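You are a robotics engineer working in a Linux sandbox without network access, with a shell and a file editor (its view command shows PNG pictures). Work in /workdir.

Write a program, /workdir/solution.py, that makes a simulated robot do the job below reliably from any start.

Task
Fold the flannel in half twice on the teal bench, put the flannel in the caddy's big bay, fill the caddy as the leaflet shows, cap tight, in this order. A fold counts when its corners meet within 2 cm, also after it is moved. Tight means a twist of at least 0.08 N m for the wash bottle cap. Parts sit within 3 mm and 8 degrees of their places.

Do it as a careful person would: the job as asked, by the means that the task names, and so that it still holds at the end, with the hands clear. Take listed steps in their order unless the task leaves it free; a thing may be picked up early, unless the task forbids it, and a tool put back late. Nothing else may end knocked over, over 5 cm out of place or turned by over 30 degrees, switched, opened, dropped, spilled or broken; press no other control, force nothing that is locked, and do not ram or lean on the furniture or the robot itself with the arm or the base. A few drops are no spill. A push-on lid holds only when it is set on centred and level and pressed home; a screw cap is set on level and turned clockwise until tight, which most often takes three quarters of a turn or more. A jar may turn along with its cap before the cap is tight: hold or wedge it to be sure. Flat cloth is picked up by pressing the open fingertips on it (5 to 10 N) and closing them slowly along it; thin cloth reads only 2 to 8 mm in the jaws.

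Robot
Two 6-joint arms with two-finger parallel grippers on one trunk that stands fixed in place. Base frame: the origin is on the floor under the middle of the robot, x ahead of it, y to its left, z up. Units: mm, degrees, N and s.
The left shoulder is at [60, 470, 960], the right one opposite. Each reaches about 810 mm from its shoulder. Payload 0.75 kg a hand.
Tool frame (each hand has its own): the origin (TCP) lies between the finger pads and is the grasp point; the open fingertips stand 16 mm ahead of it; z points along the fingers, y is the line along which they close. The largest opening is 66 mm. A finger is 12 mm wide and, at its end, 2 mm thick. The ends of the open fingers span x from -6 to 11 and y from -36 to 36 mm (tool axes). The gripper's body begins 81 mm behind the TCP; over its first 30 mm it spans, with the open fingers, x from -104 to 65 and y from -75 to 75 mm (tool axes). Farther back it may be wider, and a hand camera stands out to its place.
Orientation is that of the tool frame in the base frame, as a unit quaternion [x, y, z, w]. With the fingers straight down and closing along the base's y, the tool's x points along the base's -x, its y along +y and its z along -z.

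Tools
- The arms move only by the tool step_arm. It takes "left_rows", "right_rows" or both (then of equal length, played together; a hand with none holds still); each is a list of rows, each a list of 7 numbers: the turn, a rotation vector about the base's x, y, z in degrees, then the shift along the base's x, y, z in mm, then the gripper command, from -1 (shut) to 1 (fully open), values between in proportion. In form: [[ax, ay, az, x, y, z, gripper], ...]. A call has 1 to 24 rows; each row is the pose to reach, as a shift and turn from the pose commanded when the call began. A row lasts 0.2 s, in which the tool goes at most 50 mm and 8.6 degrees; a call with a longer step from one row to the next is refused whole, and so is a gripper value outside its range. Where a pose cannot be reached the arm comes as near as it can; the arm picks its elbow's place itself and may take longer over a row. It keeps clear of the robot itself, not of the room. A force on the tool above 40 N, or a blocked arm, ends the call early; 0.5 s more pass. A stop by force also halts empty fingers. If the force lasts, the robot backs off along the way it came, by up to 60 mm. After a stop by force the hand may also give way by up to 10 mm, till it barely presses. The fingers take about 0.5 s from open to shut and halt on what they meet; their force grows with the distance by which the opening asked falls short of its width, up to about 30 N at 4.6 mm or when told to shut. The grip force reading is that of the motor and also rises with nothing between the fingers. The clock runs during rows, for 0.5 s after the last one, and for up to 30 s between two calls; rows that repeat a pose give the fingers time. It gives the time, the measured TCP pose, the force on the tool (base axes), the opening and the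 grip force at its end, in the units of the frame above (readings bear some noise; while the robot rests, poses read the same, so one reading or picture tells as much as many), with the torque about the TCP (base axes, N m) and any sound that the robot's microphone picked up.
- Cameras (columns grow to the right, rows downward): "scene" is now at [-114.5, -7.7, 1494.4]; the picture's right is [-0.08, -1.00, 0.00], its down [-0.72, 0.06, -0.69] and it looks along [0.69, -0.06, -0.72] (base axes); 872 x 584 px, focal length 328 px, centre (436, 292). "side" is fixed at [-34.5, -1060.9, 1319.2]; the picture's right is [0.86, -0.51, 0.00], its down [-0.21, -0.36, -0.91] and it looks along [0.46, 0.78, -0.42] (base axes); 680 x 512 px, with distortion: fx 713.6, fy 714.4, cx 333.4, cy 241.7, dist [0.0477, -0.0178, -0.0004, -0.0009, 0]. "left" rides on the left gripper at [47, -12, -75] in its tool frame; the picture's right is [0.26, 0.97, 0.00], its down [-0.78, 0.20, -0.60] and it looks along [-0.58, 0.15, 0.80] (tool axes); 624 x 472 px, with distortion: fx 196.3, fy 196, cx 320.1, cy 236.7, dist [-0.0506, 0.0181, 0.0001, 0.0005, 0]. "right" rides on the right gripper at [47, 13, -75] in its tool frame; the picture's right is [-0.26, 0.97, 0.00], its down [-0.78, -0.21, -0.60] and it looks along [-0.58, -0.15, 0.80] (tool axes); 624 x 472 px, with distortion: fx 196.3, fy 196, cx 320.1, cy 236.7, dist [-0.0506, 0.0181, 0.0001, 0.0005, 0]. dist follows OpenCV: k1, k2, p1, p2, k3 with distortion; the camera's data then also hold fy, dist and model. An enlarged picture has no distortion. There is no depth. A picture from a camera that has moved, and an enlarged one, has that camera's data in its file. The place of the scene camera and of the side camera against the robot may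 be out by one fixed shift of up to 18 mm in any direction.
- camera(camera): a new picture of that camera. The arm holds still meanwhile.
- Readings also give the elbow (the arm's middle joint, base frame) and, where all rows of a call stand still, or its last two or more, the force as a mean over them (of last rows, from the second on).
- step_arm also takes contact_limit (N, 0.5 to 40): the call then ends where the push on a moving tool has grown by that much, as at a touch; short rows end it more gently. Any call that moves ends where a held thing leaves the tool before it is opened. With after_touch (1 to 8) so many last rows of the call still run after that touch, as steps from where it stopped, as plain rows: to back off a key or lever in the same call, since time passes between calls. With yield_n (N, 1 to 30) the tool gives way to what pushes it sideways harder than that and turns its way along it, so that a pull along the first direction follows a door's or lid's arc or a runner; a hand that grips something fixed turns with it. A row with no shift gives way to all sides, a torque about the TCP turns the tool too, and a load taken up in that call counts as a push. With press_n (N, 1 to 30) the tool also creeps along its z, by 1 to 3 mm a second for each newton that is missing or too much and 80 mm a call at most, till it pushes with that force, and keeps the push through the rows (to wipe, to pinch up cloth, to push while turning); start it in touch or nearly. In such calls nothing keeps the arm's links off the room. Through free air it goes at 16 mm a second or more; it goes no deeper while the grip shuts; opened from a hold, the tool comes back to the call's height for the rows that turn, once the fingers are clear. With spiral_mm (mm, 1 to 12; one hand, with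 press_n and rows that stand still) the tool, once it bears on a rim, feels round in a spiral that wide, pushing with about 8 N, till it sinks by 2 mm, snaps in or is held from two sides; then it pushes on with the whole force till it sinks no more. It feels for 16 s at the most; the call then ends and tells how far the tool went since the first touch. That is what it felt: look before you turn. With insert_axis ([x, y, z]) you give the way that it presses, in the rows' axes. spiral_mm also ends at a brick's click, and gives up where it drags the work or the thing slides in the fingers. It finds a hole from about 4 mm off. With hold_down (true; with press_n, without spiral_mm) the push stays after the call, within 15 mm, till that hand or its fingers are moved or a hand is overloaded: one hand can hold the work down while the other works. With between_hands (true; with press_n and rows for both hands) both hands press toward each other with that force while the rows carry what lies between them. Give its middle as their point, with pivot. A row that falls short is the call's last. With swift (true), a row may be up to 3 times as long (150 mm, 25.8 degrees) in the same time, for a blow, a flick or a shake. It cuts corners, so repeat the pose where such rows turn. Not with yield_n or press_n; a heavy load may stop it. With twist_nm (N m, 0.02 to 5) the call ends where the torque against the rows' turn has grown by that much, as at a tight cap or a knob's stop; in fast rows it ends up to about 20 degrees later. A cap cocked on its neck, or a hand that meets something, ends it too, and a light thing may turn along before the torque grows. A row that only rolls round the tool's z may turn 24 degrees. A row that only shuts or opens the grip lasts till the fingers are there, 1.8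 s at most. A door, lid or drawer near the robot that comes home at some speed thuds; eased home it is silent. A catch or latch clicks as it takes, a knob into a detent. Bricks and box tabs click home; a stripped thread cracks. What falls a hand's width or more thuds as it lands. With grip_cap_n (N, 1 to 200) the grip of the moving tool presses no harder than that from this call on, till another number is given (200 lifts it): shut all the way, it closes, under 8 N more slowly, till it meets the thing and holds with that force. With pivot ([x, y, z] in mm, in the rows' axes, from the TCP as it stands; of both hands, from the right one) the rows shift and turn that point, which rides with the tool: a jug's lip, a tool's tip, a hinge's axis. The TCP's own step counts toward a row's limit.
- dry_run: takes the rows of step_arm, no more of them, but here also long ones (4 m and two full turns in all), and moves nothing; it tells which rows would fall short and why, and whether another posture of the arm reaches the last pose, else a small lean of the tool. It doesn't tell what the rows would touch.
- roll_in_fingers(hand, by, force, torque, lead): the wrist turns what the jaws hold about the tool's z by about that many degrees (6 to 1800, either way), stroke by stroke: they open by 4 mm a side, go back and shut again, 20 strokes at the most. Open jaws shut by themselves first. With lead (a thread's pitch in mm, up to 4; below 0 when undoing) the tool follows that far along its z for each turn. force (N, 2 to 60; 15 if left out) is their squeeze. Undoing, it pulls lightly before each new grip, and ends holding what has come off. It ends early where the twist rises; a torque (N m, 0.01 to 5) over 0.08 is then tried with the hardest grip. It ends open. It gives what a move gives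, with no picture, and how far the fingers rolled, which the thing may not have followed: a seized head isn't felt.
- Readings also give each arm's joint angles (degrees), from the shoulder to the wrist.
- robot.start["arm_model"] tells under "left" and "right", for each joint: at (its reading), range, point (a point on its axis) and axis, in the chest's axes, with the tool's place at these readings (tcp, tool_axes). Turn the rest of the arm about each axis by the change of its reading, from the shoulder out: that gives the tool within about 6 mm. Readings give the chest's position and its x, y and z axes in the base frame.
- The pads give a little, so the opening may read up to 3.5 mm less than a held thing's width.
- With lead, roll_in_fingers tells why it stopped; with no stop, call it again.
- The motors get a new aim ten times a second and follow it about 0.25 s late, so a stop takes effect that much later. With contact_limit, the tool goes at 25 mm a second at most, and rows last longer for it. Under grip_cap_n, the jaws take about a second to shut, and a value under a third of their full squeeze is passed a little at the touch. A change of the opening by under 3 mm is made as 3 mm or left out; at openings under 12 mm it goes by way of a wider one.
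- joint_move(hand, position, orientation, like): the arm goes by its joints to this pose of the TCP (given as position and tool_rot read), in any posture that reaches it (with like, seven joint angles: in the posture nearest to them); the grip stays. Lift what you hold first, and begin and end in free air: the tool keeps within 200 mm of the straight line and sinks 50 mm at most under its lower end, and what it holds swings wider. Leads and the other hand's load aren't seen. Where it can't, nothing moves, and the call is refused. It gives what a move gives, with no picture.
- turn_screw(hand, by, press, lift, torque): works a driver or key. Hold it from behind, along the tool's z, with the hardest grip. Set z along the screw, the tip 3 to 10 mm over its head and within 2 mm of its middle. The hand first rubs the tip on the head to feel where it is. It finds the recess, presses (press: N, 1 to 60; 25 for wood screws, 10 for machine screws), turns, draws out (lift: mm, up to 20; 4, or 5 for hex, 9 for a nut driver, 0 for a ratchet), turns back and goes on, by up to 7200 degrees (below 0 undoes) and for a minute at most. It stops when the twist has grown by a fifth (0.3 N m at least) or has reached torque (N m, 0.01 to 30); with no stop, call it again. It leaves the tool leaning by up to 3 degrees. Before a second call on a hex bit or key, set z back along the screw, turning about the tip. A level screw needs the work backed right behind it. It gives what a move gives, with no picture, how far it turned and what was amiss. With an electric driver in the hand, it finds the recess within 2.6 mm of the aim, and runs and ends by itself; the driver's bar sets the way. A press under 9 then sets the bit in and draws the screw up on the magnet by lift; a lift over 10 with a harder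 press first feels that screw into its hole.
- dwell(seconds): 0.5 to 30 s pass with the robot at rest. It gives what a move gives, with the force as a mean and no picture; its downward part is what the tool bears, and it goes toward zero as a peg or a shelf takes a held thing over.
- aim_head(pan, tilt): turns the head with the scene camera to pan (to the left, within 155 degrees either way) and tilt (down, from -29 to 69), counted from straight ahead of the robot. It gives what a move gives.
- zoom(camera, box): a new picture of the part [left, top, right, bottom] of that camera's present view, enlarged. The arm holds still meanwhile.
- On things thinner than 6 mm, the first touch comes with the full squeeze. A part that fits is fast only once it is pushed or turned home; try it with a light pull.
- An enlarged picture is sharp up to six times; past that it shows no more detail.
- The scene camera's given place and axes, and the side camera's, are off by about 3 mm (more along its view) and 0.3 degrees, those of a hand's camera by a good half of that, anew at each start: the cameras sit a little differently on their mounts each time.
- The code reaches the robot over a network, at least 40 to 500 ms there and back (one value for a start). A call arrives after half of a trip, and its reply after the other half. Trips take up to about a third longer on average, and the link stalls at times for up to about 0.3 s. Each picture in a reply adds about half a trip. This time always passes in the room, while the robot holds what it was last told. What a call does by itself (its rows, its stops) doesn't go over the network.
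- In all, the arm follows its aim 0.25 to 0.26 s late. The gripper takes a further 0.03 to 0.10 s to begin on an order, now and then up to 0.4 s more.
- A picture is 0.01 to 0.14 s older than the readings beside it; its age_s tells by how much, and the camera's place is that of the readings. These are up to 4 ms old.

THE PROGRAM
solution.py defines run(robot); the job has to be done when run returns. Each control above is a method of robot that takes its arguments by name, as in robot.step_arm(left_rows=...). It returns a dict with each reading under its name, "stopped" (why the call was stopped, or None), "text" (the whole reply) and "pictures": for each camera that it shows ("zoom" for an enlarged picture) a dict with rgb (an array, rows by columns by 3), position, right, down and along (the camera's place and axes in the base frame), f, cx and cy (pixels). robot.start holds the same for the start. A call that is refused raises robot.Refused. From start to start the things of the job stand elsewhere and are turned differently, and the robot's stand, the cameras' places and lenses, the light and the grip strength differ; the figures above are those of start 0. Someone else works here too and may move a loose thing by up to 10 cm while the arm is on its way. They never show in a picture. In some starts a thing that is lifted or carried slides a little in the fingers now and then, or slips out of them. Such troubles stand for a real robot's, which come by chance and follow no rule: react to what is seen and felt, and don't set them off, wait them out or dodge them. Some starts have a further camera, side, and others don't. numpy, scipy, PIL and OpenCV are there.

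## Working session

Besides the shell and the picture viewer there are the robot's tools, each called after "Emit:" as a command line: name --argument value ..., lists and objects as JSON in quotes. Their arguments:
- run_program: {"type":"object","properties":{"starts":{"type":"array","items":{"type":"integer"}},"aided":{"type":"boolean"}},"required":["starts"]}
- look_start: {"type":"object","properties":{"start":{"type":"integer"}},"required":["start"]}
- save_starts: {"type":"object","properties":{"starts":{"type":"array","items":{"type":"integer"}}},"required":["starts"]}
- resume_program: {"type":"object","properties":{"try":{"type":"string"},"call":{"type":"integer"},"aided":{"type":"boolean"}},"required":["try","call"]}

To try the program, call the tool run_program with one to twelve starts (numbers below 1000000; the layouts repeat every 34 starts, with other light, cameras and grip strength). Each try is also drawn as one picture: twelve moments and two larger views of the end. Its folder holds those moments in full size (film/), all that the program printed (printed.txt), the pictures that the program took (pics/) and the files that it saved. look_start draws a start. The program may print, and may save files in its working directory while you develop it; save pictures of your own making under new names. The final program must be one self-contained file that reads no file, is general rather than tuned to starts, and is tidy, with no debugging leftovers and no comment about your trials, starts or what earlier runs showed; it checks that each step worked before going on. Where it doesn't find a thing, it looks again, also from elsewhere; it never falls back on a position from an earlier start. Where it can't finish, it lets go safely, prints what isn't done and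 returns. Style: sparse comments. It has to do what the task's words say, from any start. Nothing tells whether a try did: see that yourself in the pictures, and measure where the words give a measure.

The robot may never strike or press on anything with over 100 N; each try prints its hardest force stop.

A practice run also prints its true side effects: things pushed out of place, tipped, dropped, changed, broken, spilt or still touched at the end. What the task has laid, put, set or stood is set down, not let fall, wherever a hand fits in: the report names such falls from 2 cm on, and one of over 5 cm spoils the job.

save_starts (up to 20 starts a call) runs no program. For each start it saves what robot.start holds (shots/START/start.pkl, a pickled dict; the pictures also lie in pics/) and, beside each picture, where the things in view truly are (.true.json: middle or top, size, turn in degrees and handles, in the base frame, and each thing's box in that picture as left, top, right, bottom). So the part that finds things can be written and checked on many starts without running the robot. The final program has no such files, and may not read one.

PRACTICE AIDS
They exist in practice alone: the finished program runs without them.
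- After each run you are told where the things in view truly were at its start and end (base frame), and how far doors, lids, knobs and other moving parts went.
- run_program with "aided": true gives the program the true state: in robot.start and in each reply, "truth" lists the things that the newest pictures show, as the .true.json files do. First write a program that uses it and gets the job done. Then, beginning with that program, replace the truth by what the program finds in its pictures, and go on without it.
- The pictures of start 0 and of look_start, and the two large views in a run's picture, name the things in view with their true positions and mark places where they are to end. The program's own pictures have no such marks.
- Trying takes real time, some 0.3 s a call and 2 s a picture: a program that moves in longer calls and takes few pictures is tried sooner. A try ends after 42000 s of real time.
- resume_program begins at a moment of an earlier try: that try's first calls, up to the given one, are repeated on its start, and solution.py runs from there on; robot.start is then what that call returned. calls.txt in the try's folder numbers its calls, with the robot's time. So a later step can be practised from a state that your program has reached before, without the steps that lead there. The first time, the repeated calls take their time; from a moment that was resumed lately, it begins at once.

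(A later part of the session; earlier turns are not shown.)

Emit:
run_program --starts '[42,50,59,62,107,75,81,58,61,82,37,35]' --aided true

```text
start 42: the program ran to its end; ended at 740 s after 415 calls; force stops 0; side effects: none; picture: runs/104_start42/film.png
truly, at the start (base frame, mm): flannel middle [473.0, 139.0, 741.0], its own corners [[279.0, 246.0, 741.0], [363.0, -44.0, 741.0], [657.0, 35.0, 741.0], [572.0, 325.0, 743.0]], 100% lying open; teal bench top [620.0, -20.0, 740.0], turned -90.0 degrees; caddy's big bay top [551.0, -170.0, 748.0], turned -90.0 degrees; velvet record brush middle [380.0, -457.0, 758.0], turned 79.0 degrees; record wash bottle middle [299.0, -397.0, 780.0], turned 139.0 degrees; record weight middle [536.0, -434.0, 758.0], turned -77.0 degrees; spindle adapter middle [678.0, -541.0, 749.0], turned 123.0 degrees; spindle adapter middle [672.0, -350.0, 749.0], turned 26.0 degrees; stylus brush middle [502.0, -345.0, 760.0], turned 83.0 degrees; wash bottle cap middle [505.0, -545.0, 749.0], turned -125.0 degrees; record care caddy middle [485.0, -170.0, 761.0], turned -90.0 degrees; brush stand middle [595.0, -335.0, 749.0], turned 180.0 degrees
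truly, at the end (base frame, mm): flannel middle [551.0, -144.0, 752.0], its own corners [[629.0, -74.0, 751.0], [621.0, -73.0, 753.0], [623.0, -86.0, 760.0], [623.0, -77.0, 749.0]], 27% lying open; teal bench top [620.0, -20.0, 740.0], turned -90.0 degrees; caddy's big bay top [552.0, -170.0, 748.0], turned -90.0 degrees; velvet record brush middle [356.0, -133.0, 772.0], turned 91.0 degrees; record wash bottle middle [359.0, -233.0, 794.0], turned 90.0 degrees; record weight middle [418.0, -109.0, 772.0], turned -32.0 degrees; spindle adapter middle [418.0, -174.0, 781.0], turned 168.0 degrees; spindle adapter middle [417.0, -173.0, 763.0], turned 59.0 degrees; stylus brush middle [424.0, -234.0, 774.0], turned 98.0 degrees; wash bottle cap middle [359.0, -233.0, 829.0], turned -64.0 degrees; brush stand middle [595.0, -335.0, 749.0], turned 180.0 degrees; record care caddy middle [485.0, -170.0, 761.0], turned -90.0 degrees

start 50: the program ran to its end; ended at 858 s after 418 calls; force stops 0; side effects: none; picture: runs/104_start50/film.png
truly, at the start (base frame, mm): flannel middle [510.0, 160.0, 741.0], its own corners [[379.0, 338.0, 741.0], [333.0, 40.0, 741.0], [633.0, -12.0, 741.0], [678.0, 287.0, 743.0]], 100% lying open; teal bench top [620.0, -20.0, 740.0], turned -90.0 degrees; caddy's big bay top [551.0, -170.0, 748.0], turned -90.0 degrees; velvet record brush middle [442.0, -346.0, 758.0], turned -96.0 degrees; record wash bottle middle [411.0, -506.0, 780.0], turned -2.0 degrees; record weight middle [733.0, -388.0, 758.0], turned -34.0 degrees; spindle adapter middle [727.0, -311.0, 749.0], turned -153.0 degrees; spindle adapter middle [557.0, -454.0, 749.0], turned 125.0 degrees; stylus brush middle [323.0, -355.0, 760.0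], turned 174.0 degrees; wash bottle cap middle [648.0, -427.0, 749.0], turned 108.0 degrees; record care caddy middle [485.0, -170.0, 761.0], turned -90.0 degrees; brush stand middle [595.0, -335.0, 749.0], turned 180.0 degrees
truly, at the end (base frame, mm): flannel middle [550.0, -160.0, 753.0], its own corners [[619.0, -85.0, 750.0], [608.0, -74.0, 750.0], [615.0, -84.0, 760.0], [611.0, -90.0, 749.0]], 27% lying open; teal bench top [620.0, -20.0, 740.0], turned -90.0 degrees; caddy's big bay top [552.0, -170.0, 748.0], turned -90.0 degrees; velvet record brush middle [356.0, -134.0, 772.0], turned -90.0 degrees; record wash bottle middle [358.0, -234.0, 794.0], turned -2.0 degrees; record weight middle [417.0, -109.0, 772.0], turned 41.0 degrees; spindle adapter middle [418.0, -173.0, 763.0], turned -92.0 degrees; spindle adapter middle [417.0, -174.0, 781.0], turned 170.0 degrees; stylus brush middle [424.0, -234.0, 774.0], turned 174.0 degrees; wash bottle cap middle [358.0, -234.0, 829.0], turned 151.0 degrees; brush stand middle [595.0, -335.0, 749.0], turned 180.0 degrees; record care caddy middle [485.0, -170.0, 761.0], turned -90.0 degrees

start 59: the program ran to its end; ended at 706 s after 397 calls; force stops 0; side effects: none; picture: runs/104_start59/film.png
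truly, at the start (base frame, mm): flannel middle [523.0, 164.0, 741.0], its own corners [[385.0, 338.0, 741.0], [351.0, 38.0, 741.0], [652.0, -3.0, 741.0], [686.0, 297.0, 743.0]], 100% lying open; teal bench top [620.0, -20.0, 740.0], turned -90.0 degrees; caddy's big bay top [551.0, -170.0, 748.0], turned -90.0 degrees; velvet record brush middle [292.0, -351.0, 758.0], turned -85.0 degrees; record wash bottle middle [358.0, -417.0, 780.0], turned -121.0 degrees; record weight middle [377.0, -331.0, 758.0], turned 79.0 degrees; spindle adapter middle [698.0, -523.0, 749.0], turned 97.0 degrees; spindle adapter middle [612.0, -452.0, 749.0], turned 58.0 degrees; stylus brush middle [659.0, -376.0, 760.0], turned 166.0 degrees; wash bottle cap middle [464.0, -332.0, 749.0], turned -62.0 degrees; record care caddy middle [485.0, -170.0, 761.0], turned -90.0 degrees; brush stand middle [595.0, -335.0, 749.0], turned 180.0 degrees
truly, at the end (base frame, mm): flannel middle [548.0, -145.0, 753.0], its own corners [[619.0, -74.0, 750.0], [621.0, -74.0, 752.0], [620.0, -81.0, 763.0], [618.0, -76.0, 749.0]], 28% lying open; teal bench top [620.0, -20.0, 740.0], turned -90.0 degrees; caddy's big bay top [552.0, -170.0, 748.0], turned -90.0 degrees; velvet record brush middle [355.0, -135.0, 772.0], turned -90.0 degrees; record wash bottle middle [358.0, -234.0, 794.0], turned -91.0 degrees; record weight middle [418.0, -110.0, 772.0], turned 92.0 degrees; spindle adapter middle [417.0, -174.0, 763.0], turned 142.0 degrees; spindle adapter middle [418.0, -174.0, 781.0], turned 103.0 degrees; stylus brush middle [423.0, -234.0, 774.0], turned -179.0 degrees; wash bottle cap middle [358.0, -234.0, 829.0], turned -33.0 degrees; brush stand middle [595.0, -335.0, 749.0], turned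 180.0 degrees; record care caddy middle [485.0, -170.0, 761.0], turned -90.0 degrees

start 62: the program ran to its end; ended at 767 s after 413 calls; force stops 0; side effects: none; picture: runs/104_start62/film.png
truly, at the start (base frame, mm): flannel middle [492.0, 115.0, 741.0], its own corners [[315.0, 249.0, 741.0], [357.0, -50.0, 741.0], [658.0, -15.0, 741.0], [617.0, 285.0, 743.0]], 100% lying open; teal bench top [620.0, -20.0, 740.0], turned -90.0 degrees; caddy's big bay top [551.0, -170.0, 748.0], turned -90.0 degrees; velvet record brush middle [347.0, -338.0, 758.0], turned -91.0 degrees; record wash bottle middle [290.0, -314.0, 780.0], turned -92.0 degrees; record weight middle [469.0, -522.0, 758.0], turned 115.0 degrees; spindle adapter middle [569.0, -467.0, 749.0], turned 72.0 degrees; spindle adapter middle [639.0, -420.0, 749.0], turned 13.0 degrees; stylus brush middle [495.0, -317.0, 760.0], turned 131.0 degrees; wash bottle cap middle [448.0, -422.0, 749.0], turned 84.0 degrees; brush stand middle [595.0, -335.0, 749.0], turned 180.0 degrees; record care caddy middle [485.0, -170.0, 761.0], turned -90.0 degrees
truly, at the end (base frame, mm): flannel middle [547.0, -153.0, 753.0], its own corners [[600.0, -74.0, 749.0], [600.0, -74.0, 751.0], [608.0, -84.0, 770.0], [603.0, -77.0, 751.0]], 27% lying open; teal bench top [620.0, -20.0, 740.0], turned -90.0 degrees; caddy's big bay top [552.0, -170.0, 748.0], turned -90.0 degrees; velvet record brush middle [355.0, -134.0, 772.0], turned -90.0 degrees; record wash bottle middle [358.0, -234.0, 794.0], turned -92.0 degrees; record weight middle [418.0, -109.0, 772.0], turned 150.0 degrees; spindle adapter middle [418.0, -174.0, 781.0], turned 111.0 degrees; spindle adapter middle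 [417.0, -174.0, 763.0], turned 59.0 degrees; stylus brush middle [423.0, -233.0, 774.0], turned 146.0 degrees; wash bottle cap middle [358.0, -234.0, 829.0], turned 127.0 degrees; brush stand middle [595.0, -335.0, 749.0], turned 180.0 degrees; record care caddy middle [485.0, -170.0, 761.0], turned -90.0 degrees

start 107: the program ran to its end; ended at 862 s after 431 calls; force stops 0; side effects: none; picture: runs/104_start107/film.png
truly, at the start (base frame, mm): flannel middle [511.0, 173.0, 741.0], its own corners [[325.0, 294.0, 741.0], [388.0, -1.0, 741.0], [686.0, 56.0, 741.0], [624.0, 351.0, 743.0]], 100% lying open; teal bench top [670.0, -20.0, 740.0], turned -90.0 degrees; caddy's big bay top [601.0, -170.0, 748.0], turned -90.0 degrees; velvet record brush middle [376.0, -417.0, 758.0], turned 109.0 degrees; record wash bottle middle [774.0, -379.0, 780.0], turned -127.0 degrees; record weight middle [617.0, -405.0, 758.0], turned -59.0 degrees; spindle adapter middle [705.0, -391.0, 749.0], turned -115.0 degrees; spindle adapter middle [483.0, -492.0, 749.0], turned -58.0 degrees; stylus brush middle [503.0, -429.0, 760.0], turned -48.0 degrees; wash bottle cap middle [541.0, -360.0, 749.0], turned -131.0 degrees; record care caddy middle [535.0, -170.0, 761.0], turned -90.0 degrees; brush stand middle [645.0, -335.0, 749.0], turned 180.0 degrees
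truly, at the end (base frame, mm): flannel middle [596.0, -146.0, 753.0], its own corners [[668.0, -80.0, 750.0], [663.0, -70.0, 750.0], [666.0, -70.0, 759.0], [664.0, -84.0, 749.0]], 26% lying open; teal bench top [670.0, -20.0, 740.0], turned -90.0 degrees; caddy's big bay top [601.0, -167.0, 748.0], turned -89.0 degrees; velvet record brush middle [404.0, -134.0, 772.0], turned -89.0 degrees; record wash bottle middle [409.0, -234.0, 794.0], turned -180.0 degrees; record weight middle [466.0, -109.0, 772.0], turned -14.0 degrees; spindle adapter middle [467.0, -173.0, 763.0], turned -102.0 degrees; spindle adapter middle [467.0, -172.0, 781.0], turned -56.0 degrees; stylus brush middle [473.0, -233.0, 774.0], turned -16.0 degrees; wash bottle cap middle [409.0, -234.0, 829.0], turned -115.0 degrees; brush stand middle [645.0, -335.0, 749.0], turned 180.0 degrees; record care caddy middle [534.0, -168.0, 761.0], turned -89.0 degrees

start 75: the program ran to its end; ended at 850 s after 440 calls; force stops 0; side effects: none; picture: runs/104_start75/film.png
truly, at the start (base frame, mm): flannel middle [402.0, 266.0, 741.0], its own corners [[245.0, 423.0, 741.0], [245.0, 121.0, 741.0], [549.0, 115.0, 741.0], [549.0, 417.0, 743.0]], 100% lying open; teal bench top [520.0, 80.0, 740.0], turned -90.0 degrees; caddy's big bay top [451.0, -70.0, 748.0], turned -90.0 degrees; velvet record brush middle [242.0, -269.0, 758.0], turned -114.0 degrees; record wash bottle middle [383.0, -223.0, 780.0], turned -107.0 degrees; record weight middle [517.0, -308.0, 758.0], turned -141.0 degrees; spindle adapter middle [575.0, -392.0, 749.0], turned -51.0 degrees; spindle adapter middle [321.0, -273.0, 749.0], turned -163.0 degrees; stylus brush middle [401.0, -404.0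, 760.0], turned 43.0 degrees; wash bottle cap middle [670.0, -214.0, 749.0], turned -3.0 degrees; record care caddy middle [385.0, -70.0, 761.0], turned -90.0 degrees; brush stand middle [495.0, -235.0, 749.0], turned -180.0 degrees; leaflet middle [698.0, 66.0, 873.0], turned -88.0 degrees
truly, at the end (base frame, mm): flannel middle [450.0, -35.0, 754.0], its own corners [[529.0, 31.0, 751.0], [520.0, 31.0, 756.0], [522.0, 24.0, 763.0], [523.0, 31.0, 749.0]], 24% lying open; teal bench top [520.0, 80.0, 740.0], turned -90.0 degrees; caddy's big bay top [453.0, -66.0, 748.0], turned -90.0 degrees; velvet record brush middle [257.0, -31.0, 772.0], turned -89.0 degrees; record wash bottle middle [261.0, -131.0, 794.0], turned -90.0 degrees; record weight middle [319.0, -6.0, 772.0], turned -96.0 degrees; spindle adapter middle [319.0, -70.0, 781.0], turned -5.0 degrees; spindle adapter middle [318.0, -71.0, 763.0], turned -132.0 degrees; stylus brush middle [325.0, -131.0, 774.0], turned 74.0 degrees; wash bottle cap middle [261.0, -131.0, 829.0], turned 42.0 degrees; brush stand middle [495.0, -235.0, 749.0], turned -180.0 degrees

start 81: the program ran to its end; ended at 823 s after 410 calls; force stops 0; side effects: none; picture: runs/104_start81/film.png
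truly, at the start (base frame, mm): flannel middle [407.0, 221.0, 741.0], its own corners [[224.0, 346.0, 741.0], [281.0, 50.0, 741.0], [580.0, 100.0, 741.0], [523.0, 397.0, 743.0]], 100% lying open; teal bench top [520.0, 80.0, 740.0], turned -90.0 degrees; caddy's big bay top [451.0, -70.0, 748.0], turned -90.0 degrees; velvet record brush middle [253.0, -323.0, 758.0], turned 102.0 degrees; record wash bottle middle [326.0, -277.0, 780.0], turned -84.0 degrees; record weight middle [357.0, -422.0, 758.0], turned 125.0 degrees; spindle adapter middle [404.0, -323.0, 749.0], turned 5.0 degrees; spindle adapter middle [646.0, -256.0, 749.0], turned -81.0 degrees; stylus brush middle [387.0, -259.0, 760.0], turned 34.0 degrees; wash bottle cap middle [611.0, -397.0, 749.0], turned 51.0 degrees; brush stand middle [495.0, -235.0, 749.0], turned 180.0 degrees; record care caddy middle [385.0, -70.0, 761.0], turned -90.0 degrees
truly, at the end (base frame, mm): flannel middle [448.0, -42.0, 753.0], its own corners [[524.0, 25.0, 750.0], [487.0, 28.0, 759.0], [515.0, 24.0, 767.0], [510.0, 23.0, 749.0]], 26% lying open; teal bench top [520.0, 80.0, 740.0], turned -90.0 degrees; caddy's big bay top [451.0, -68.0, 748.0], turned -90.0 degrees; velvet record brush middle [254.0, -34.0, 772.0], turned -89.0 degrees; record wash bottle middle [258.0, -134.0, 794.0], turned -1.0 degrees; record weight middle [316.0, -9.0, 772.0], turned 170.0 degrees; spindle adapter middle [317.0, -73.0, 781.0], turned 6.0 degrees; spindle adapter middle [317.0, -73.0, 763.0], turned -21.0 degrees; stylus brush middle [324.0, -132.0, 774.0], turned 50.0 degrees; wash bottle cap middle [258.0, -134.0, 829.0], turned 96.0 degrees; brush stand middle [495.0, -235.0, 749.0], turned 180.0 degrees

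start 58: the program ran to its end; ended at 740 s after 418 calls; force stops 0; side effects: none; picture: runs/104_start58/film.png
truly, at the start (base frame, mm): flannel middle [406.0, 283.0, 741.0], its own corners [[210.0, 385.0, 741.0], [301.0, 98.0, 741.0], [592.0, 184.0, 741.0], [501.0, 472.0, 743.0]], 100% lying open; teal bench top [520.0, 80.0, 740.0], turned -90.0 degrees; caddy's big bay top [451.0, -70.0, 748.0], turned -90.0 degrees; velvet record brush middle [486.0, -302.0, 758.0], turned -178.0 degrees; record wash bottle middle [569.0, -226.0, 780.0], turned 74.0 degrees; record weight middle [655.0, -370.0, 758.0], turned -44.0 degrees; spindle adapter middle [381.0, -317.0, 749.0], turned 168.0 degrees; spindle adapter middle [318.0, -422.0, 749.0], turned -52.0 degrees; stylus brush middle [253.0, -250.0, 760.0], turned -116.0 degrees; wash bottle cap middle [305.0, -262.0, 749.0], turned 152.0 degrees; brush stand middle [495.0, -235.0, 749.0], turned 180.0 degrees; record care caddy middle [385.0, -70.0, 761.0], turned -90.0 degrees
truly, at the end (base frame, mm): flannel middle [448.0, -35.0, 753.0], its own corners [[528.0, 31.0, 751.0], [511.0, -22.0, 766.0], [500.0, -65.0, 755.0], [522.0, 29.0, 749.0]], 25% lying open; teal bench top [520.0, 80.0, 740.0], turned -90.0 degrees; caddy's big bay top [452.0, -66.0, 748.0], turned -89.0 degrees; velvet record brush middle [256.0, -32.0, 772.0], turned -89.0 degrees; record wash bottle middle [260.0, -132.0, 794.0], turned 180.0 degrees; record weight middle [317.0, -7.0, 772.0], turned 2.0 degrees; spindle adapter middle [318.0, -71.0, 763.0], turned -162.0 degrees; spindle adapter middle [318.0, -71.0, 781.0], turned -7.0 degrees; stylus brush middle [325.0, -131.0, 774.0], turned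 -115.0 degrees; wash bottle cap middle [260.0, -132.0, 829.0], turned 166.0 degrees; brush stand middle [495.0, -235.0, 749.0], turned 180.0 degrees

start 61: the program ran to its end; ended at 730 s after 397 calls; force stops 0; side effects: none; picture: runs/104_start61/film.png
truly, at the start (base frame, mm): flannel middle [488.0, 252.0, 741.0], its own corners [[309.0, 382.0, 741.0], [356.0, 84.0, 741.0], [657.0, 126.0, 741.0], [609.0, 425.0, 743.0]], 100% lying open; teal bench top [620.0, 30.0, 740.0], turned -90.0 degrees; caddy's big bay top [551.0, -120.0, 748.0], turned -90.0 degrees; velvet record brush middle [384.0, -271.0, 758.0], turned -175.0 degrees; record wash bottle middle [451.0, -457.0, 780.0], turned -30.0 degrees; record weight middle [529.0, -315.0, 758.0], turned 73.0 degrees; spindle adapter middle [420.0, -376.0, 749.0], turned -77.0 degrees; spindle adapter middle [613.0, -378.0, 749.0], turned 67.0 degrees; stylus brush middle [509.0, -413.0, 760.0], turned -134.0 degrees; wash bottle cap middle [321.0, -330.0, 749.0], turned -169.0 degrees; brush stand middle [595.0, -285.0, 749.0], turned -180.0 degrees; record care caddy middle [485.0, -120.0, 761.0], turned -90.0 degrees
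truly, at the end (base frame, mm): flannel middle [556.0, -93.0, 754.0], its own corners [[633.0, -24.0, 751.0], [631.0, -24.0, 752.0], [625.0, -29.0, 764.0], [631.0, -32.0, 749.0]], 27% lying open; teal bench top [620.0, 30.0, 740.0], turned -90.0 degrees; caddy's big bay top [552.0, -120.0, 748.0], turned -90.0 degrees; velvet record brush middle [355.0, -84.0, 772.0], turned -90.0 degrees; record wash bottle middle [358.0, -184.0, 794.0], turned 0.0 degrees; record weight middle [418.0, -59.0, 772.0], turned 99.0 degrees; spindle adapter middle [417.0, -123.0, 763.0], turned -2.0 degrees; spindle adapter middle [417.0, -124.0, 781.0], turned 97.0 degrees; stylus brush middle [424.0, -183.0, 774.0], turned -89.0 degrees; wash bottle cap middle [358.0, -184.0, 829.0], turned -153.0 degrees; brush stand middle [595.0, -285.0, 749.0], turned -180.0 degrees

start 82: the program ran to its end; ended at 764 s after 438 calls; force stops 3, the hardest at 51 N; side effects: none; picture: runs/104_start82/film.png
truly, at the start (base frame, mm): flannel middle [460.0, 183.0, 741.0], its own corners [[253.0, 264.0, 741.0], [375.0, -12.0, 741.0], [655.0, 105.0, 744.0], [534.0, 381.0, 743.0]], 100% lying open; teal bench top [570.0, -20.0, 740.0], turned -90.0 degrees; caddy's big bay top [501.0, -170.0, 748.0], turned -90.0 degrees; velvet record brush middle [311.0, -475.0, 758.0], turned -177.0 degrees; record wash bottle middle [419.0, -541.0, 780.0], turned 42.0 degrees; record weight middle [484.0, -365.0, 758.0], turned -95.0 degrees; spindle adapter middle [546.0, -468.0, 749.0], turned 155.0 degrees; spindle adapter middle [284.0, -338.0, 749.0], turned -162.0 degrees; stylus brush middle [744.0, -343.0, 760.0], turned -31.0 degrees; wash bottle cap middle [661.0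, -367.0, 749.0], turned 115.0 degrees; record care caddy middle [435.0, -170.0, 761.0], turned -90.0 degrees; brush stand middle [545.0, -335.0, 749.0], turned -180.0 degrees
truly, at the end (base frame, mm): flannel middle [499.0, -150.0, 752.0], its own corners [[579.0, -87.0, 750.0], [573.0, -74.0, 749.0], [578.0, -92.0, 761.0], [571.0, -88.0, 749.0]], 28% lying open; teal bench top [570.0, -20.0, 740.0], turned -90.0 degrees; caddy's big bay top [502.0, -170.0, 748.0], turned -90.0 degrees; velvet record brush middle [305.0, -133.0, 772.0], turned -90.0 degrees; record wash bottle middle [308.0, -234.0, 794.0], turned 89.0 degrees; record weight middle [367.0, -109.0, 772.0], turned -64.0 degrees; spindle adapter middle [367.0, -174.0, 781.0], turned -160.0 degrees; spindle adapter middle [367.0, -173.0, 763.0], turned -147.0 degrees; stylus brush middle [374.0, -234.0, 774.0], turned -46.0 degrees; wash bottle cap middle [308.0, -234.0, 829.0], turned 145.0 degrees; brush stand middle [545.0, -335.0, 749.0], turned -180.0 degrees; record care caddy middle [435.0, -170.0, 761.0], turned -90.0 degrees

start 37: the program ran to its end; ended at 870 s after 458 calls; force stops 0; side effects: none; picture: runs/104_start37/film.png
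truly, at the start (base frame, mm): flannel middle [491.0, 261.0, 741.0], its own corners [[360.0, 440.0, 741.0], [314.0, 141.0, 741.0], [613.0, 89.0, 741.0], [659.0, 388.0, 743.0]], 100% lying open; teal bench top [620.0, 80.0, 740.0], turned -90.0 degrees; caddy's big bay top [551.0, -70.0, 748.0], turned -90.0 degrees; velvet record brush middle [344.0, -290.0, 758.0], turned 174.0 degrees; record wash bottle middle [439.0, -342.0, 780.0], turned -13.0 degrees; record weight middle [504.0, -406.0, 758.0], turned -84.0 degrees; spindle adapter middle [714.0, -255.0, 749.0], turned 42.0 degrees; spindle adapter middle [501.0, -245.0, 749.0], turned -79.0 degrees; stylus brush middle [508.0, -315.0, 760.0], turned -99.0 degrees; wash bottle cap middle [394.0, -219.0, 749.0], turned 13.0 degrees; brush stand middle [595.0, -235.0, 749.0], turned 180.0 degrees; record care caddy middle [485.0, -70.0, 761.0], turned -90.0 degrees
truly, at the end (base frame, mm): flannel middle [552.0, -45.0, 753.0], its own corners [[628.0, 26.0, 750.0], [623.0, 26.0, 752.0], [630.0, 14.0, 758.0], [623.0, 22.0, 749.0]], 27% lying open; teal bench top [620.0, 80.0, 740.0], turned -90.0 degrees; caddy's big bay top [552.0, -70.0, 748.0], turned -90.0 degrees; velvet record brush middle [354.0, -35.0, 772.0], turned -90.0 degrees; record wash bottle middle [358.0, -134.0, 794.0], turned 89.0 degrees; record weight middle [417.0, -10.0, 772.0], turned -54.0 degrees; spindle adapter middle [418.0, -74.0, 763.0], turned 102.0 degrees; spindle adapter middle [417.0, -73.0, 781.0], turned -78.0 degrees; stylus brush middle [423.0, -133.0, 774.0], turned -69.0 degrees; wash bottle cap middle [358.0, -134.0, 829.0], turned -3.0 degrees

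start 35: the program ran to its end; ended at 1644 s after 1146 calls; force stops 0; side effects: none; picture: runs/104_start35/film.png
truly, at the start (base frame, mm): flannel middle [464.0, 303.0, 741.0], its own corners [[309.0, 461.0, 741.0], [306.0, 159.0, 741.0], [610.0, 150.0, 741.0], [613.0, 453.0, 743.0]], 100% lying open; teal bench top [570.0, 130.0, 740.0], turned -90.0 degrees; caddy's big bay top [501.0, -20.0, 748.0], turned -90.0 degrees; velvet record brush middle [295.0, -239.0, 758.0], turned -92.0 degrees; record wash bottle middle [713.0, -272.0, 780.0], turned -80.0 degrees; record weight middle [364.0, -228.0, 758.0], turned 132.0 degrees; spindle adapter middle [444.0, -363.0, 749.0], turned 64.0 degrees; spindle adapter middle [470.0, -269.0, 749.0], turned 37.0 degrees; stylus brush middle [531.0, -256.0, 760.0], turned 161.0 degrees; wash bottle cap middle [359.0, -161.0, 749.0], turned -168.0 degrees; record care caddy middle [435.0, -20.0, 761.0], turned -90.0 degrees; brush stand middle [545.0, -185.0, 749.0], turned 180.0 degrees
truly, at the end (base frame, mm): flannel middle [498.0, 11.0, 755.0], its own corners [[581.0, 66.0, 750.0], [572.0, 77.0, 749.0], [576.0, 63.0, 753.0], [573.0, 62.0, 749.0]], 26% lying open; teal bench top [570.0, 130.0, 740.0], turned -90.0 degrees; caddy's big bay top [503.0, -18.0, 748.0], turned -90.0 degrees; velvet record brush middle [307.0, 19.0, 772.0], turned -90.0 degrees; record wash bottle middle [309.0, -81.0, 794.0], turned -2.0 degrees; record weight middle [369.0, 43.0, 772.0], turned 147.0 degrees; spindle adapter middle [369.0, -21.0, 781.0], turned 106.0 degrees; spindle adapter middle [369.0, -21.0, 763.0], turned 67.0 degrees; stylus brush middle [375.0, -82.0, 774.0], turned 178.0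 degrees; wash bottle cap middle [309.0, -81.0, 829.0], turned 177.0 degrees; brush stand middle [545.0, -185.0, 749.0], turned 180.0 degrees
```

```bash
cd /workdir; cat src/q_fold.py
```

```text
# ---------------------------------------------------------------- folding

TURNED_OVER = pose(R=np.diag([-1.0, 1.0, -1.0]))
TURNED_ROUND = pose(R=np.diag([-1.0, -1.0, 1.0]))
# For so many layers: the jaws' opening, how far in from the left and right they pinch, their forward tilt, their push.
PINCHES = {1: (36, (26, 26), 1, 5), 2: (48, (16, 26), 3, 7)}
# For the left and right end of the edge that is laid: how far it will unroll from the hand; its aim, ahead and to the
# left of the corner below (the inner layers come to stand out); what a miss weighs.
LAYS = {1: ((50, 43), [(-1, -1, 0), (3, -1, 0)], [(1, 1), (1, 0)]),
        2: ((31, 31), [(0, 0, 0), (-4, 0, 0)], [(0.2, 0.2), (1, 1)])}


def tip_pose(arm, p, yaw=0.0, width=0.0, lean=10.0, dip=0.0):
    """The hand turned to the other one, jaws along yaw, its nearer fingertip at p (z from the bench).
    It leans further, and then tips forward, as far as its reach demands."""
    side = np.sign(arm.shoulder[1])
    for total in np.arange(lean, 85):
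        over = min(total, max(lean, 35))
        R = rot(np.cross(toward(yaw), UP) * (dip + total - over) * DEG) @ hand_pose(p, yaw - 90 * side, over)[:3, :3]
        T = pose(p + UP * (BENCH + 6 * np.sin(over * DEG)), R) @ pose((-4, side * width / 2, -TIP))
        if arm.stretch(T) < -8:
            break
    return T


def level_pose(arm, p, facing, lean=0.0):
    """The middle between the fingertips at p (z from the bench), leaning toward facing, and more if the reach demands."""
    for lean in np.arange(lean, 60, 0.5):
        T = hand_pose(p + UP * (BENCH + 6 * np.sin(lean * DEG)), facing, lean) @ pose((-4, 0, -TIP))
        if arm.stretch(T) < -10:
            break
    return T


def above(p, height):
    return np.asarray(p) * (1, 1, 0) + height * UP


class Folding(Parts):
    """Folds the flannel with both hands, always from its near edge to its far one, in a lane beside the caddy."""

    def __init__(self, robot):
        super().__init__(robot)
        self.pattern = self.hold = None

    @property
    def lane(self):
        """The near edge before a fold, the far edge after it, and the right edge."""
        x, y = self.caddy[:2, 3]
        return max(292, x - 155), min(max(450, x - 10), 410 - 1.1 * y), y + 143

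    def flannel(self):
        """With the hands out of the way: a view of the flannel on the bench, and its outline."""
        self.park_both()
        low, high = self.caddy[:3, 3] + vec(-240, 60, 0), self.caddy[:3, 3] + vec(260, 700, 0)
        view = self.scene(box_corners(low, high))
        view.hide(apply(self.caddy, box_corners((-165, -103, 0), (165, 103, RIM))), 2)
        view.hide(apply(self.leaflet, PAGE * (1, 1, 0.94) + 18 * UP), 0)
        points = flannel_points(view, low, high, 2)
        if len(points) < 8000:
            raise Trouble("the flannel was not found")
        outline = Outline(points if len(points) > 70000 else flannel_points(view, low, high, 5))
        note('outline', outline.corners[:, :2].round().tolist(), 2 * outline.half[:2], outline.yaw); cloth_note(self, view, 'flannel', seen=outline.corners)  #dev
        return view, outline

    # Hands on the cloth

    def poses(self, points, yaw=0.0, share=25.0, **shape):
        """Poses for the hands at these points. Close together they lean apart, the right one by share at least."""
        poses = {arm: tip_pose(arm, p, yaw, **shape) for arm, p in points.items()}
        if len(points) == 2 and norm(points[self.left] - points[self.right]) < 200:
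            poses[self.right] = tip_pose(self.right, points[self.right], yaw, lean=share, **shape)
            lean = np.degrees(np.arcsin(poses[self.right][:3, 2] @ toward(yaw + 90)))
            poses[self.left] = tip_pose(self.left, points[self.left], yaw, lean=max(64 - lean, 20), **shape)
        return poses

    def move(self, stops, speed, yaw=0.0, trim=False, arms=None, **shape):
        poses = [self.poses(points, yaw, **shape) for points in stops]
        go({arm: [P[arm] for P in poses] for arm in arms or stops[0]}, speed=speed, width=shape.get("width"), trim=trim)

    def hover(self, points, yaw=0.0, **shape):
        for arm, T in self.poses(points, yaw, **shape).items():
            self.travel(T, arm=arm, width=shape.get("width", 0))

    def press(self, arms, drop, force, tries=5):
        """Lowers the hands by drop and presses down with about this force, until they are raised again."""
        free = {arm: np.clip(arm.value("wrist_force")[2], 1.5, 6) for arm in arms}
        more = dict.fromkeys(arms, force)
        for lower in [drop] + [0] * (tries - 1):
            for arm in more:
                arm.push += more[arm]
            if lower:
                go({arm: [shifted(arm.aim, -UP * lower)] for arm in more}, speed=30)
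            else:
                play({arm: ([arm.holding(arm.goal)], arm.grip) for arm in more})
            short = {arm: force + free[arm] - arm.value("wrist_force")[2] for arm in more}
            note('  press', [(a.side, '%.1f push %.1f f %.1f' % (tip_height(a), a.push, force - short[a]), a.value('wrist_force')[:2]) for a in more])  #dev
            more = {arm: max(min(short[arm], force), (580 / norm((arm.aim[:3, 3] - arm.shoulder)[:2])) ** 2)
                    for arm in more if short[arm] > force / 5}
            if not more:
                break

    def tow(self, arm, spot, shift):
        """Pulls the flannel along by a spot near its leading edge, under the shut fingertips."""
        T = hand_pose(above(spot, BENCH + 2), heading(shift), 20) @ pose((-4, 0, -TIP))
        self.travel(shifted(T, 40 * UP), arm=arm, width=0)
        arm.go(shifted(T, 10 * UP), speed=80)
        self.press([arm], 10, 8)
        arm.go(shifted(arm.aim, shift), speed=40)
        note('  towed', shift, arm.value('wrist_force'), tip_height(arm))  #dev
        arm.go(shifted(arm.aim, 50 * UP), speed=80)

    def slide(self, outline, end, spots):
        """Drags the folded flannel to this pose under the shut fingertips, set on these spots of it.
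        Where the leaflet leaves too little room, the hands draw it back, or draw it up into a wave."""
        def least(T):
            return apply(T, SQUARE * outline.half).min(0) * vec(1, 1, 0)

        change = gap(end, outline.T)
        bound = np.minimum(least(outline.T), least(end))
        path = [nudged(outline.T, change * s) for s in np.linspace(0, 1, int(norm(change * vec(1, 1, 0, 0, 0, 190)) / 25) + 2)]
        path = [shifted(T, np.maximum(bound - least(T), 0)) for T in path]

        def at(T, height):
            rim = apply(T, lattice(-outline.half, outline.half * (1, 1, 0), 10))
            local = apply(inv(self.leaflet), rim) * (1 / self.leaflet[0, 0], 1, 0)
            over = max(np.minimum(local[:, 0] + 8, 1.5 * (255 - local[:, 1])).max(), 0) * (T is not path[0])
            points = {arm: above(apply(T, spot), height) for arm, spot in spots.items()}
            return {arm: p - toward(0) * np.clip(p[0] - 304, 0, over) for arm, p in points.items()}

        self.hover(at(path[0], 40))
        self.move([at(path[0], 12)], 80)
        self.press(spots, 11, 5)
        self.move([at(T, 1) for T in path[1:]], 70)
        note('  slid', [(a.side, a.value('wrist_force')) for a in spots])  #dev
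        self.move([at(path[-1], 50)], 80)

    def corner(self, arm, guess, ahead, inward, layers, inset=14, within=30):
        view = arm.look(widened(guess[None], 35 + max(within, 30)))
        view.hide(apply(self.caddy, box_corners((-165, -103, 0), (165, 103, RIM))), 6)
        seen = corner_in(view, guess, ahead, inward, 1.5 * layers, inset, within)
        note('  corner', arm.side, seen if seen is None else (seen[:2], (seen - guess)[:2])); keep_view(view, what='corner', guess=guess, seen=seen)  #dev
        return seen

    def gather(self, arms):
        """Shuts the pressing fingers slowly. Returns False if a stop cut that short."""
        try:
            set_widths(arms, 0, int(arms[0].width / 13) + 1)
        except Stopped:
            return False
        return True

    def pinch(self, outline, layers):
        """Pinches up the near edge, with all its layers, by its two corners.
        Returns False if it is no longer where the outline has it."""
        (width, insets, dip, force), yaw = PINCHES[layers], outline.yaw
        ahead, inward = toward(yaw), {self.left: toward(yaw - 90), self.right: toward(yaw + 90)}
        corners, inset, missing = dict(zip(self.hands, outline.corners)), dict(zip(self.hands, insets)), self.hands

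        def at(height, forward=0.0):
            return {arm: above(corners[arm] + inset[arm] * inward[arm] + (forward - 5.5) * ahead, height) for arm in self.hands}

        def left_behind(arm):
            seen = self.corner(arm, corners[arm], ahead, inward[arm], layers)
            return seen is not None and (seen - corners[arm]) @ (ahead + inward[arm]) < 20

        self.hover(at(40), yaw, width=width, dip=dip)
        for attempt in range(6):
            for arm in missing:
                seen = self.corner(arm, corners[arm], ahead, inward[arm], layers, inset[arm])
                if not attempt and (seen is None or norm(seen - corners[arm]) > 16):
                    return False
                corners[arm] = corners[arm] if seen is None else seen
            self.move([at(7 + layers)], 60, yaw, True, missing, width=width, dip=dip)
            self.press(missing, 7 + layers, force + min(attempt, 3))
            note('  tips', [(a.side, apply(a.T, (4, -np.sign(a.shoulder[1]) * width / 2, TIP)) - at(BENCH)[a]) for a in missing])  #dev
            if self.gather(missing):
                note('  shut', self.left.width, self.right.width)  #dev
                self.move([at(35, width / 2 + 8)], 60, yaw)
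                missing = [arm for arm in self.hands if arm.width < 1.1 * min(layers, 2) or layers > 1 and left_behind(arm)]
                note('  pinched', self.left.width, self.right.width, [a.side for a in missing])  #dev
                if not missing:
                    self.hold = norm(corners[self.left] - corners[self.right]) / 2 - vec(*insets)
                    return True
                self.move([at(4 + 2 * layers, width / 2 + 8)], 50, yaw)
            set_widths(missing, width, 2)
            self.move([at(40)], 60, yaw, False, missing, width=width, dip=dip)
        raise Trouble("the flannel could not be pinched up")

    def apart(self, middle, yaw=0.0, lifts=(0, 0)):
        return {arm: middle + toward(yaw + 90) * out + UP * lift for arm, out, lift in zip(self.hands, self.hold * (1, -1), lifts)}

    def far_corners(self, marks, doubts, layers):
        """Corrects the marks of the far corners that lie on the bench, each by no more than its doubt, which then shrinks."""
        for k, (arm, way) in enumerate(zip(self.hands, (-90, 90))):
            seen = self.corner(arm, marks[k], toward(180), toward(way), layers, within=doubts[k])
            if seen is not None:
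                marks[k], doubts[k] = (marks[k] + seen) / 2 if doubts[k] < 10 else seen, 8

    def draw_back(self, outline, layers, corners):
        """Draws the held flannel into the lane. Returns the marks of its far corners, and their doubts."""
        _, far, edge = self.lane
        track, cramp, lifts = edge + outline.half[1] - 3, max(450 - far, 0), np.zeros(2)
        for _ in range(2):
            self.move([self.apart(vec(far - back + cramp, track, height + cramp), lifts=lifts)
                       for back, height in ((190, 85), (232, 100))], 90)
            self.move([self.apart(vec(far - 130, track, 92))], 80)
            marks, doubts = above(corners + (far - HALF, track, 0), BENCH), [55, 55]
            self.far_corners(marks, doubts, layers)
            lifts = np.clip(marks[:, 0] - far, 0, 35)
            if lifts.max() < 12:
                break
        return marks, doubts

    def laid_ends(self, marks, layers, turned, patch, ends):
        """Where the ends of the held edge will lie once it unrolls: roughly by the crease, then finely by the pattern."""
        middle, frame = marks.mean(0), flat_pose(*marks.mean(0)[:2], heading(marks[0] - marks[1]) - 90)
        view = self.scene(widened(np.r_[marks, marks - (HALF + 10, 0, 0)], 30))
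        local = apply(inv(frame), flannel_points(view, middle - (220, 170, 0), middle + (0, 170, 0), 7))
        crease = np.median([local[np.abs(local[:, 1] - y) < 6, 0].min(initial=0) for y in (-40, 0, 40)])
        if not -190 < crease < -100:
            raise Stopped("the flannel did not follow the hands")
        guess = laid_on(ends, marks + UP * 5 * layers + frame[:3, 0] * (2 * crease + 288), turned) @ turned
        T, score = self.pattern.find(view, guess, *patch)
        note('  crease', crease, score, gap(T, guess)[:2]); cloth_note(self, view, 'over', marks=marks, ends=apply(T, ends), lines=apply(T, self.pattern.patch(*patch)))  #dev
        return apply(T if score > 0.45 else guess, ends)

    def fold(self, outline, layers, turned, patch, ends):
        """Lays the held edge on the far one, and anew while it misses. turned: the pose of the pattern on the turned
        part if all were exact; patch: the bounds of a piece that will lie flat; ends: the two ends of the held edge."""
        (bites, spare, weights), low = map(np.array, LAYS[layers]), 7 + 4 * layers
        marks, doubts = self.draw_back(outline, layers, apply(turned, ends))
        yaw = heading(marks[0] - marks[1]) - 90
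        ahead, points = toward(yaw), self.apart(above((marks + spare).mean(0), low), yaw)
        points = {arm: points[arm] - ahead * bite for arm, bite in zip(self.hands, bites)}

        def arc(*stops):
            return [{arm: above(p - ahead * back, height) for arm, p in points.items()} for back, height in stops]

        for left in (4, 3, 2, 1, 0):
            self.move(arc((45, 80), (17, 52), (4, 28), (0, low)), 70, yaw)
            self.far_corners(marks, doubts, layers)
            at = self.laid_ends(marks, layers, turned, patch, ends)
            hinge, misses = at.mean(0) - ahead * HALF, (marks + spare - at)[:, :2] * weights
            ways = (np.stack([np.tile(ahead, (2, 1)), np.cross(UP, at - hinge)], -1)[:, :2] * weights[..., None]).reshape(4, 2)
            slip, turn = np.linalg.lstsq(ways, misses.ravel(), rcond=None)[0]
            note('  over', (marks + spare - at)[:, :2].round(1).tolist(), slip, turn / DEG)  #dev
            if not left or np.abs(ways @ (slip, turn)).max() < (2.8 if left > 1 else 4):
                break
            self.move(arc((25, 50), (70, 88)), 80, yaw)
            points = {arm: p + ahead * slip * 1.15 + np.cross(UP, p - hinge) * turn * 0.8 for arm, p in points.items()}
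        checkpoint(self, 'over%d' % layers)  #dev
        self.unroll(points, at, yaw, 3 + 3 * layers)
        cloth_note(self, self.scene(widened(marks, 30)), 'unrolled')  #dev

    def unroll(self, points, ends, yaw, height):
        """Opens the jaws forward from where the nearer fingers are, so that the edge unrolls, and strokes it out to its ends."""
        widths, ahead = vec(12, 22, 34, 50), toward(yaw)
        poses = [self.poses(points, yaw, width=width) for width in widths]
        play({arm: (arm.commands([P[arm] for P in poses]), arm.grip_for(widths)) for arm in self.hands})
        points = {arm: above(points[arm] + ahead * ((end - points[arm]) @ ahead - 8), height) for arm, end in zip(self.hands, ends)}
        self.move([points], 50, yaw, width=44, dip=8)
        self.press(self.hands, 5, 4, 2)
        self.move([{arm: above(p, 35) for arm, p in points.items()}], 80, yaw, width=44, dip=8)

    def first_fold(self, outline):
        """Tows the open flannel if its near corners are cramped or far to reach, or else folds it."""
        lack = max(self.left.error[6] + 265, self.caddy[0, 3] - 195) - outline.corners[:2, 0].min()
        beyond = min(norm((outline.corners[1] - self.right.shoulder)[:2]) - 625, outline.corners[1:3, 1].min() - self.caddy[1, 3] - 125)
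        if lack > 0:
            self.tow(self.left, apply(outline.T, (125, np.clip(12 * outline.yaw, -50, 110), 0)), toward(0) * (lack + 12))
        elif beyond > 18:
            self.tow(self.left, apply(outline.T, (-30, -130, 0)), toward(-90) * beyond)
        elif self.pinch(outline, 1):
            self.fold(outline, 1, TURNED_OVER, ((-85, -200), (-15, 200)), self.pattern.corners[:2])
            checkpoint(self, 'fold1')  #dev

    def second_fold(self, outline):
        """Turns the halved flannel lengthwise into the lane, with its crease to the left, or else folds it again."""
        near, _, edge = self.lane
        crosswise = outline.half[0] < outline.half[1]
        if crosswise or abs(outline.yaw) > 15 or norm(outline.corners[:2].mean(0)[:2] - (near, edge + HALF / 2)) > 35:
            spots = apply(flat_pose(0, 0, 90 * crosswise, 0), [(110, 52, 0), (-130, -55, 0)])
            self.slide(outline, flat_pose(near + HALF, edge + HALF / 2, -4 - 90 * crosswise), dict(zip(self.hands, spots)))
            checkpoint(self, 'turned')  #dev
        elif self.pinch(outline, 2):
            turned = flat_pose(0, HALF / 2, -90, 0) @ TURNED_OVER @ TURNED_ROUND
            self.fold(outline, 2, turned, ((15, -85), (200, -15)), np.array([self.pattern.middles[1], self.pattern.corners[2]]))
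            checkpoint(self, 'fold2')  #dev

    def fold_twice(self):
        """Looks at the flannel before each step, and goes by the size that it has."""
        for _ in range(14):
            view, outline = self.flannel()
            try:
                if outline.measures(HALF, HALF, 28):
                    return
                if outline.measures(2 * HALF + 8, 2 * HALF + 8, 22):
                    outline.complete()
                    self.pattern = self.pattern or Pattern(view, outline)
                    self.first_fold(outline)
                elif self.pattern and outline.measures(HALF, 2 * HALF, 32):
                    self.second_fold(outline)
                else:
                    raise Trouble("the flannel does not lie flat and square")
            except Stopped:
                self.let_be()
        raise Trouble("the flannel could not be taken by its corners")

    # Into the bay

    @property
    def bay(self):
        return self.caddy @ pose(above(BAY, 0))

    def packet(self):
        """With the hands out of the way: the outline of the folded flannel, in the bay or beside it,
        and by how many quarter turns its loose corners, where the red hems meet, come to lie at the far left."""
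        self.park_both()
        low, high = self.bay[:3, 3] + vec(-300, -115, 0), self.bay[:3, 3] + vec(135, 450, 0)
        view = self.scene(box_corners(low, high))
        points = flannel_points(view, low, high, 12, 0.65)
        if len(points) < 8000:
            raise Trouble("the flannel was not found")
        outline, red = Outline(points), view.pick(redness(view), view.project(points + 12 * UP))
        view.hide(np.r_[points[::40], points[::40] + 30 * UP], 8)
        self.follow_caddy(view)
        hems = apply(inv(outline.T), points[red >= np.percentile(red, 95)]).mean(0)
        note('packet', apply(inv(self.bay), outline.corners)[:, :2].round().tolist(), 2 * outline.half[:2], outline.yaw, heading(hems)); cloth_note(self, view, 'packet', seen=outline.corners)  #dev
        return outline, round(wrap(45 - heading(hems)) / 90)

    def draw_in(self, start, end, lean=0.0):
        """Drags the packet within the bay under the right fingertips, which press on it at start."""
        arm, shares = self.right, np.linspace(0, 1, int(norm(end - start) / 30) + 2)[1:]
        arm.go(*(level_pose(arm, above(start + (end - start) * s, 11), 78, lean * (1 - s)) for s in shares), speed=50)
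        arm.go(shifted(arm.aim, 45 * UP), speed=60)

    def shift_in_bay(self, spot, shift):
        """Drags the packet by a spot of it; both in the bay's frame."""
        arm, (start, end) = self.right, apply(self.bay, [spot, spot + shift])
        self.travel(level_pose(arm, above(start, 60), 78), width=30)
        arm.go(level_pose(arm, above(start, 25), 78), speed=80, trim=True)
        self.press([arm], 14, 6)
        self.draw_in(start, end)

    def pat(self, outline, floor):
        """Pats down the loose corners, which curl up."""
        corner = outline.corners[3] - 14 * toward(outline.yaw + 90)
        arm = min(self.hands, key=lambda arm: norm(corner - arm.shoulder))
        for back in range(12, 40, 2):
            spot = corner - back * toward(outline.yaw)
            high, near, low = (level_pose(arm, above(spot, floor + height), arm.bearing(spot), 15) for height in (48, 28, 2))
            if tilt_of(low) > 134:
                break
        note('  pat', arm.side, back, 180 - tilt_of(low))  #dev
        self.travel(high, arm=arm, width=0)
        arm.go(near, speed=60, trim=True)
        self.press([arm], 26, 4, 2)
        cloth_note(self, self.scene(widened(outline.corners, 60)), 'patted')  #dev
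        arm.go(high, speed=60)

    def knock_up(self, outline):
        """Knocks the packet's loose edges into line against the bay's left wall."""
        middle, edge = apply(inv(self.bay), outline.T[:3, 3])[0], apply(inv(self.bay), outline.corners[3])[1]
        self.shift_in_bay(vec(middle + 22, edge - 75, 0), vec(-5 - middle, 108 - edge, 0))
        self.pat(self.packet()[0], BAY[2])

    def beside_bay(self):
        """Where the packet waits to cross the wall: nearer to the robot if the reach demands it."""
        for x in range(-4, -45, -4):
            if max(norm((apply(self.bay, (x + dx, y, 0)) - arm.shoulder)[:2])
                   for arm, dx, y in ((self.left, 40, 130), (self.right, 0, 155))) < 715:
                break
        return self.bay @ pose((x, 221, 0))

    def cross_wall(self, outline):
        """The left hand presses the corners together and pushes, while the right one lifts the crease over the wall.
        Then the right one strokes back the top layer, which has run ahead, presses on all layers and draws them in."""
        left, right = self.hands
        ahead, inward = toward(outline.yaw), toward(outline.yaw + 90)
        pin, crease = outline.corners[3] - 36 * ahead - 26 * inward, outline.corners[1:3].mean(0) + 12 * inward
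        way = self.bay[:3, 1] * (131 - apply(inv(self.bay), pin)[1])
        pin = pin - ahead * np.clip(1.4 * (norm((pin + way - left.shoulder)[:2]) - 718), 0, 40)
        facings = {left: left.bearing(pin + way) - 10, right: right.bearing(crease) + 10}

        def at(arm, p, height):
            return level_pose(arm, above(p, height), facings[arm], 38 if arm is left else 30)

        self.travel(at(left, pin, 50), arm=left, width=30)
        self.travel(at(right, crease, 50), arm=right, width=42)
        go({left: [at(left, pin, 16)], right: [at(right, crease, 15)]}, speed=60, trim=True)
        self.press(self.hands, 13, 6, 3)
        if not self.gather([right]):
            return
        right.go(at(right, crease + 8 * inward, 30), at(right, crease + 20 * inward, 52), speed=50)
        note('  crease', right.width)  #dev
        if right.width < 1.2:
            return
        go({left: [at(left, pin + way * s, 3) for s in (0.55, 1)],
            right: [at(right, crease + way * s + slack * inward, height) for s, slack, height in ((0.55, 20, 52), (1, 12, 30))]}, speed=50)
        right.set_width(42, 3)
        start = apply(self.bay, (apply(inv(self.bay), crease)[0] + 12, 79, 0))
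        landing = [level_pose(right, above(start - back * self.bay[:3, 1], height), 78, 37) for back, height in ((27, 45), (27, 34), (0, 14))]
        right.go(shifted(right.aim, 22 * UP), speed=60)
        go({left: [at(left, pin + way + 17 * inward, 3)], right: landing[:1]}, speed=50)
        checkpoint(self, 'draped')  #dev
        right.go(landing[1], speed=50, trim=True)
        right.go(landing[2], speed=30)
        self.press([right], 3, 6, 3)
        cloth_note(self, self.scene(widened(outline.corners, 90)), 'pressed')  #dev
        left.go(shifted(left.aim, 50 * UP), speed=60)
        self.draw_in(start, apply(self.bay, (12, -58, 0)), 37)

    def stow(self):
        """Turns the packet's crease toward the caddy, and brings the packet over the wall into the bay."""
        patted = knocked = False
        for _ in range(14):
            (outline, quarters), beside = self.packet(), self.beside_bay()
            local, miss = apply(inv(self.bay), outline.points), gap(outline.T, beside)
            middle, inside = local.mean(0), (np.abs(local[:, :2]) < (92, 100)).mean(0).min() > 0.995
            if inside and (knocked or quarters):
                checkpoint(self, 'stowed')  #dev
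                return
            with suppress(Stopped):
                if inside:
                    checkpoint(self, 'inside')  #dev
                    knocked = True
                    self.knock_up(outline)
                elif np.percentile(local[:, 1], 20) < 45:
                    self.shift_in_bay(np.minimum(middle, (90, 40, 0)), -middle)
                elif quarters:
                    spot = 62 * toward(30 if quarters > 0 else 100)
                    end = flat_pose(*outline.T[:2, 3], np.copysign(90, quarters))
                    self.slide(outline, end, {self.left: spot, self.right: -spot})
                elif not patted:
                    patted = True
                    self.pat(outline, 0)
                elif np.abs(miss / vec(15, 10, 1, 1, 1, 8 * DEG)).max() > 1:
                    self.slide(outline, beside, {self.left: vec(30, 50, 0), self.right: vec(-45, -45, 0)})
                else:
                    checkpoint(self, 'beside')  #dev
                    self.cross_wall(outline)
            self.let_be()
        raise Trouble("the flannel could not be brought into the bay")

    def let_be(self):
        """Opens the hands that pinch the flannel, close over it, and raises them."""
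        for arm in self.hands:
            if arm.width < 20 and arm.aim[2, 3] < BENCH + 130:
                arm.go(shifted(arm.aim, UP * min(BENCH + 42 - arm.aim[2, 3], 0)), speed=50)
                arm.set_width(46, 2)
            self.rise(arm, 80)
```

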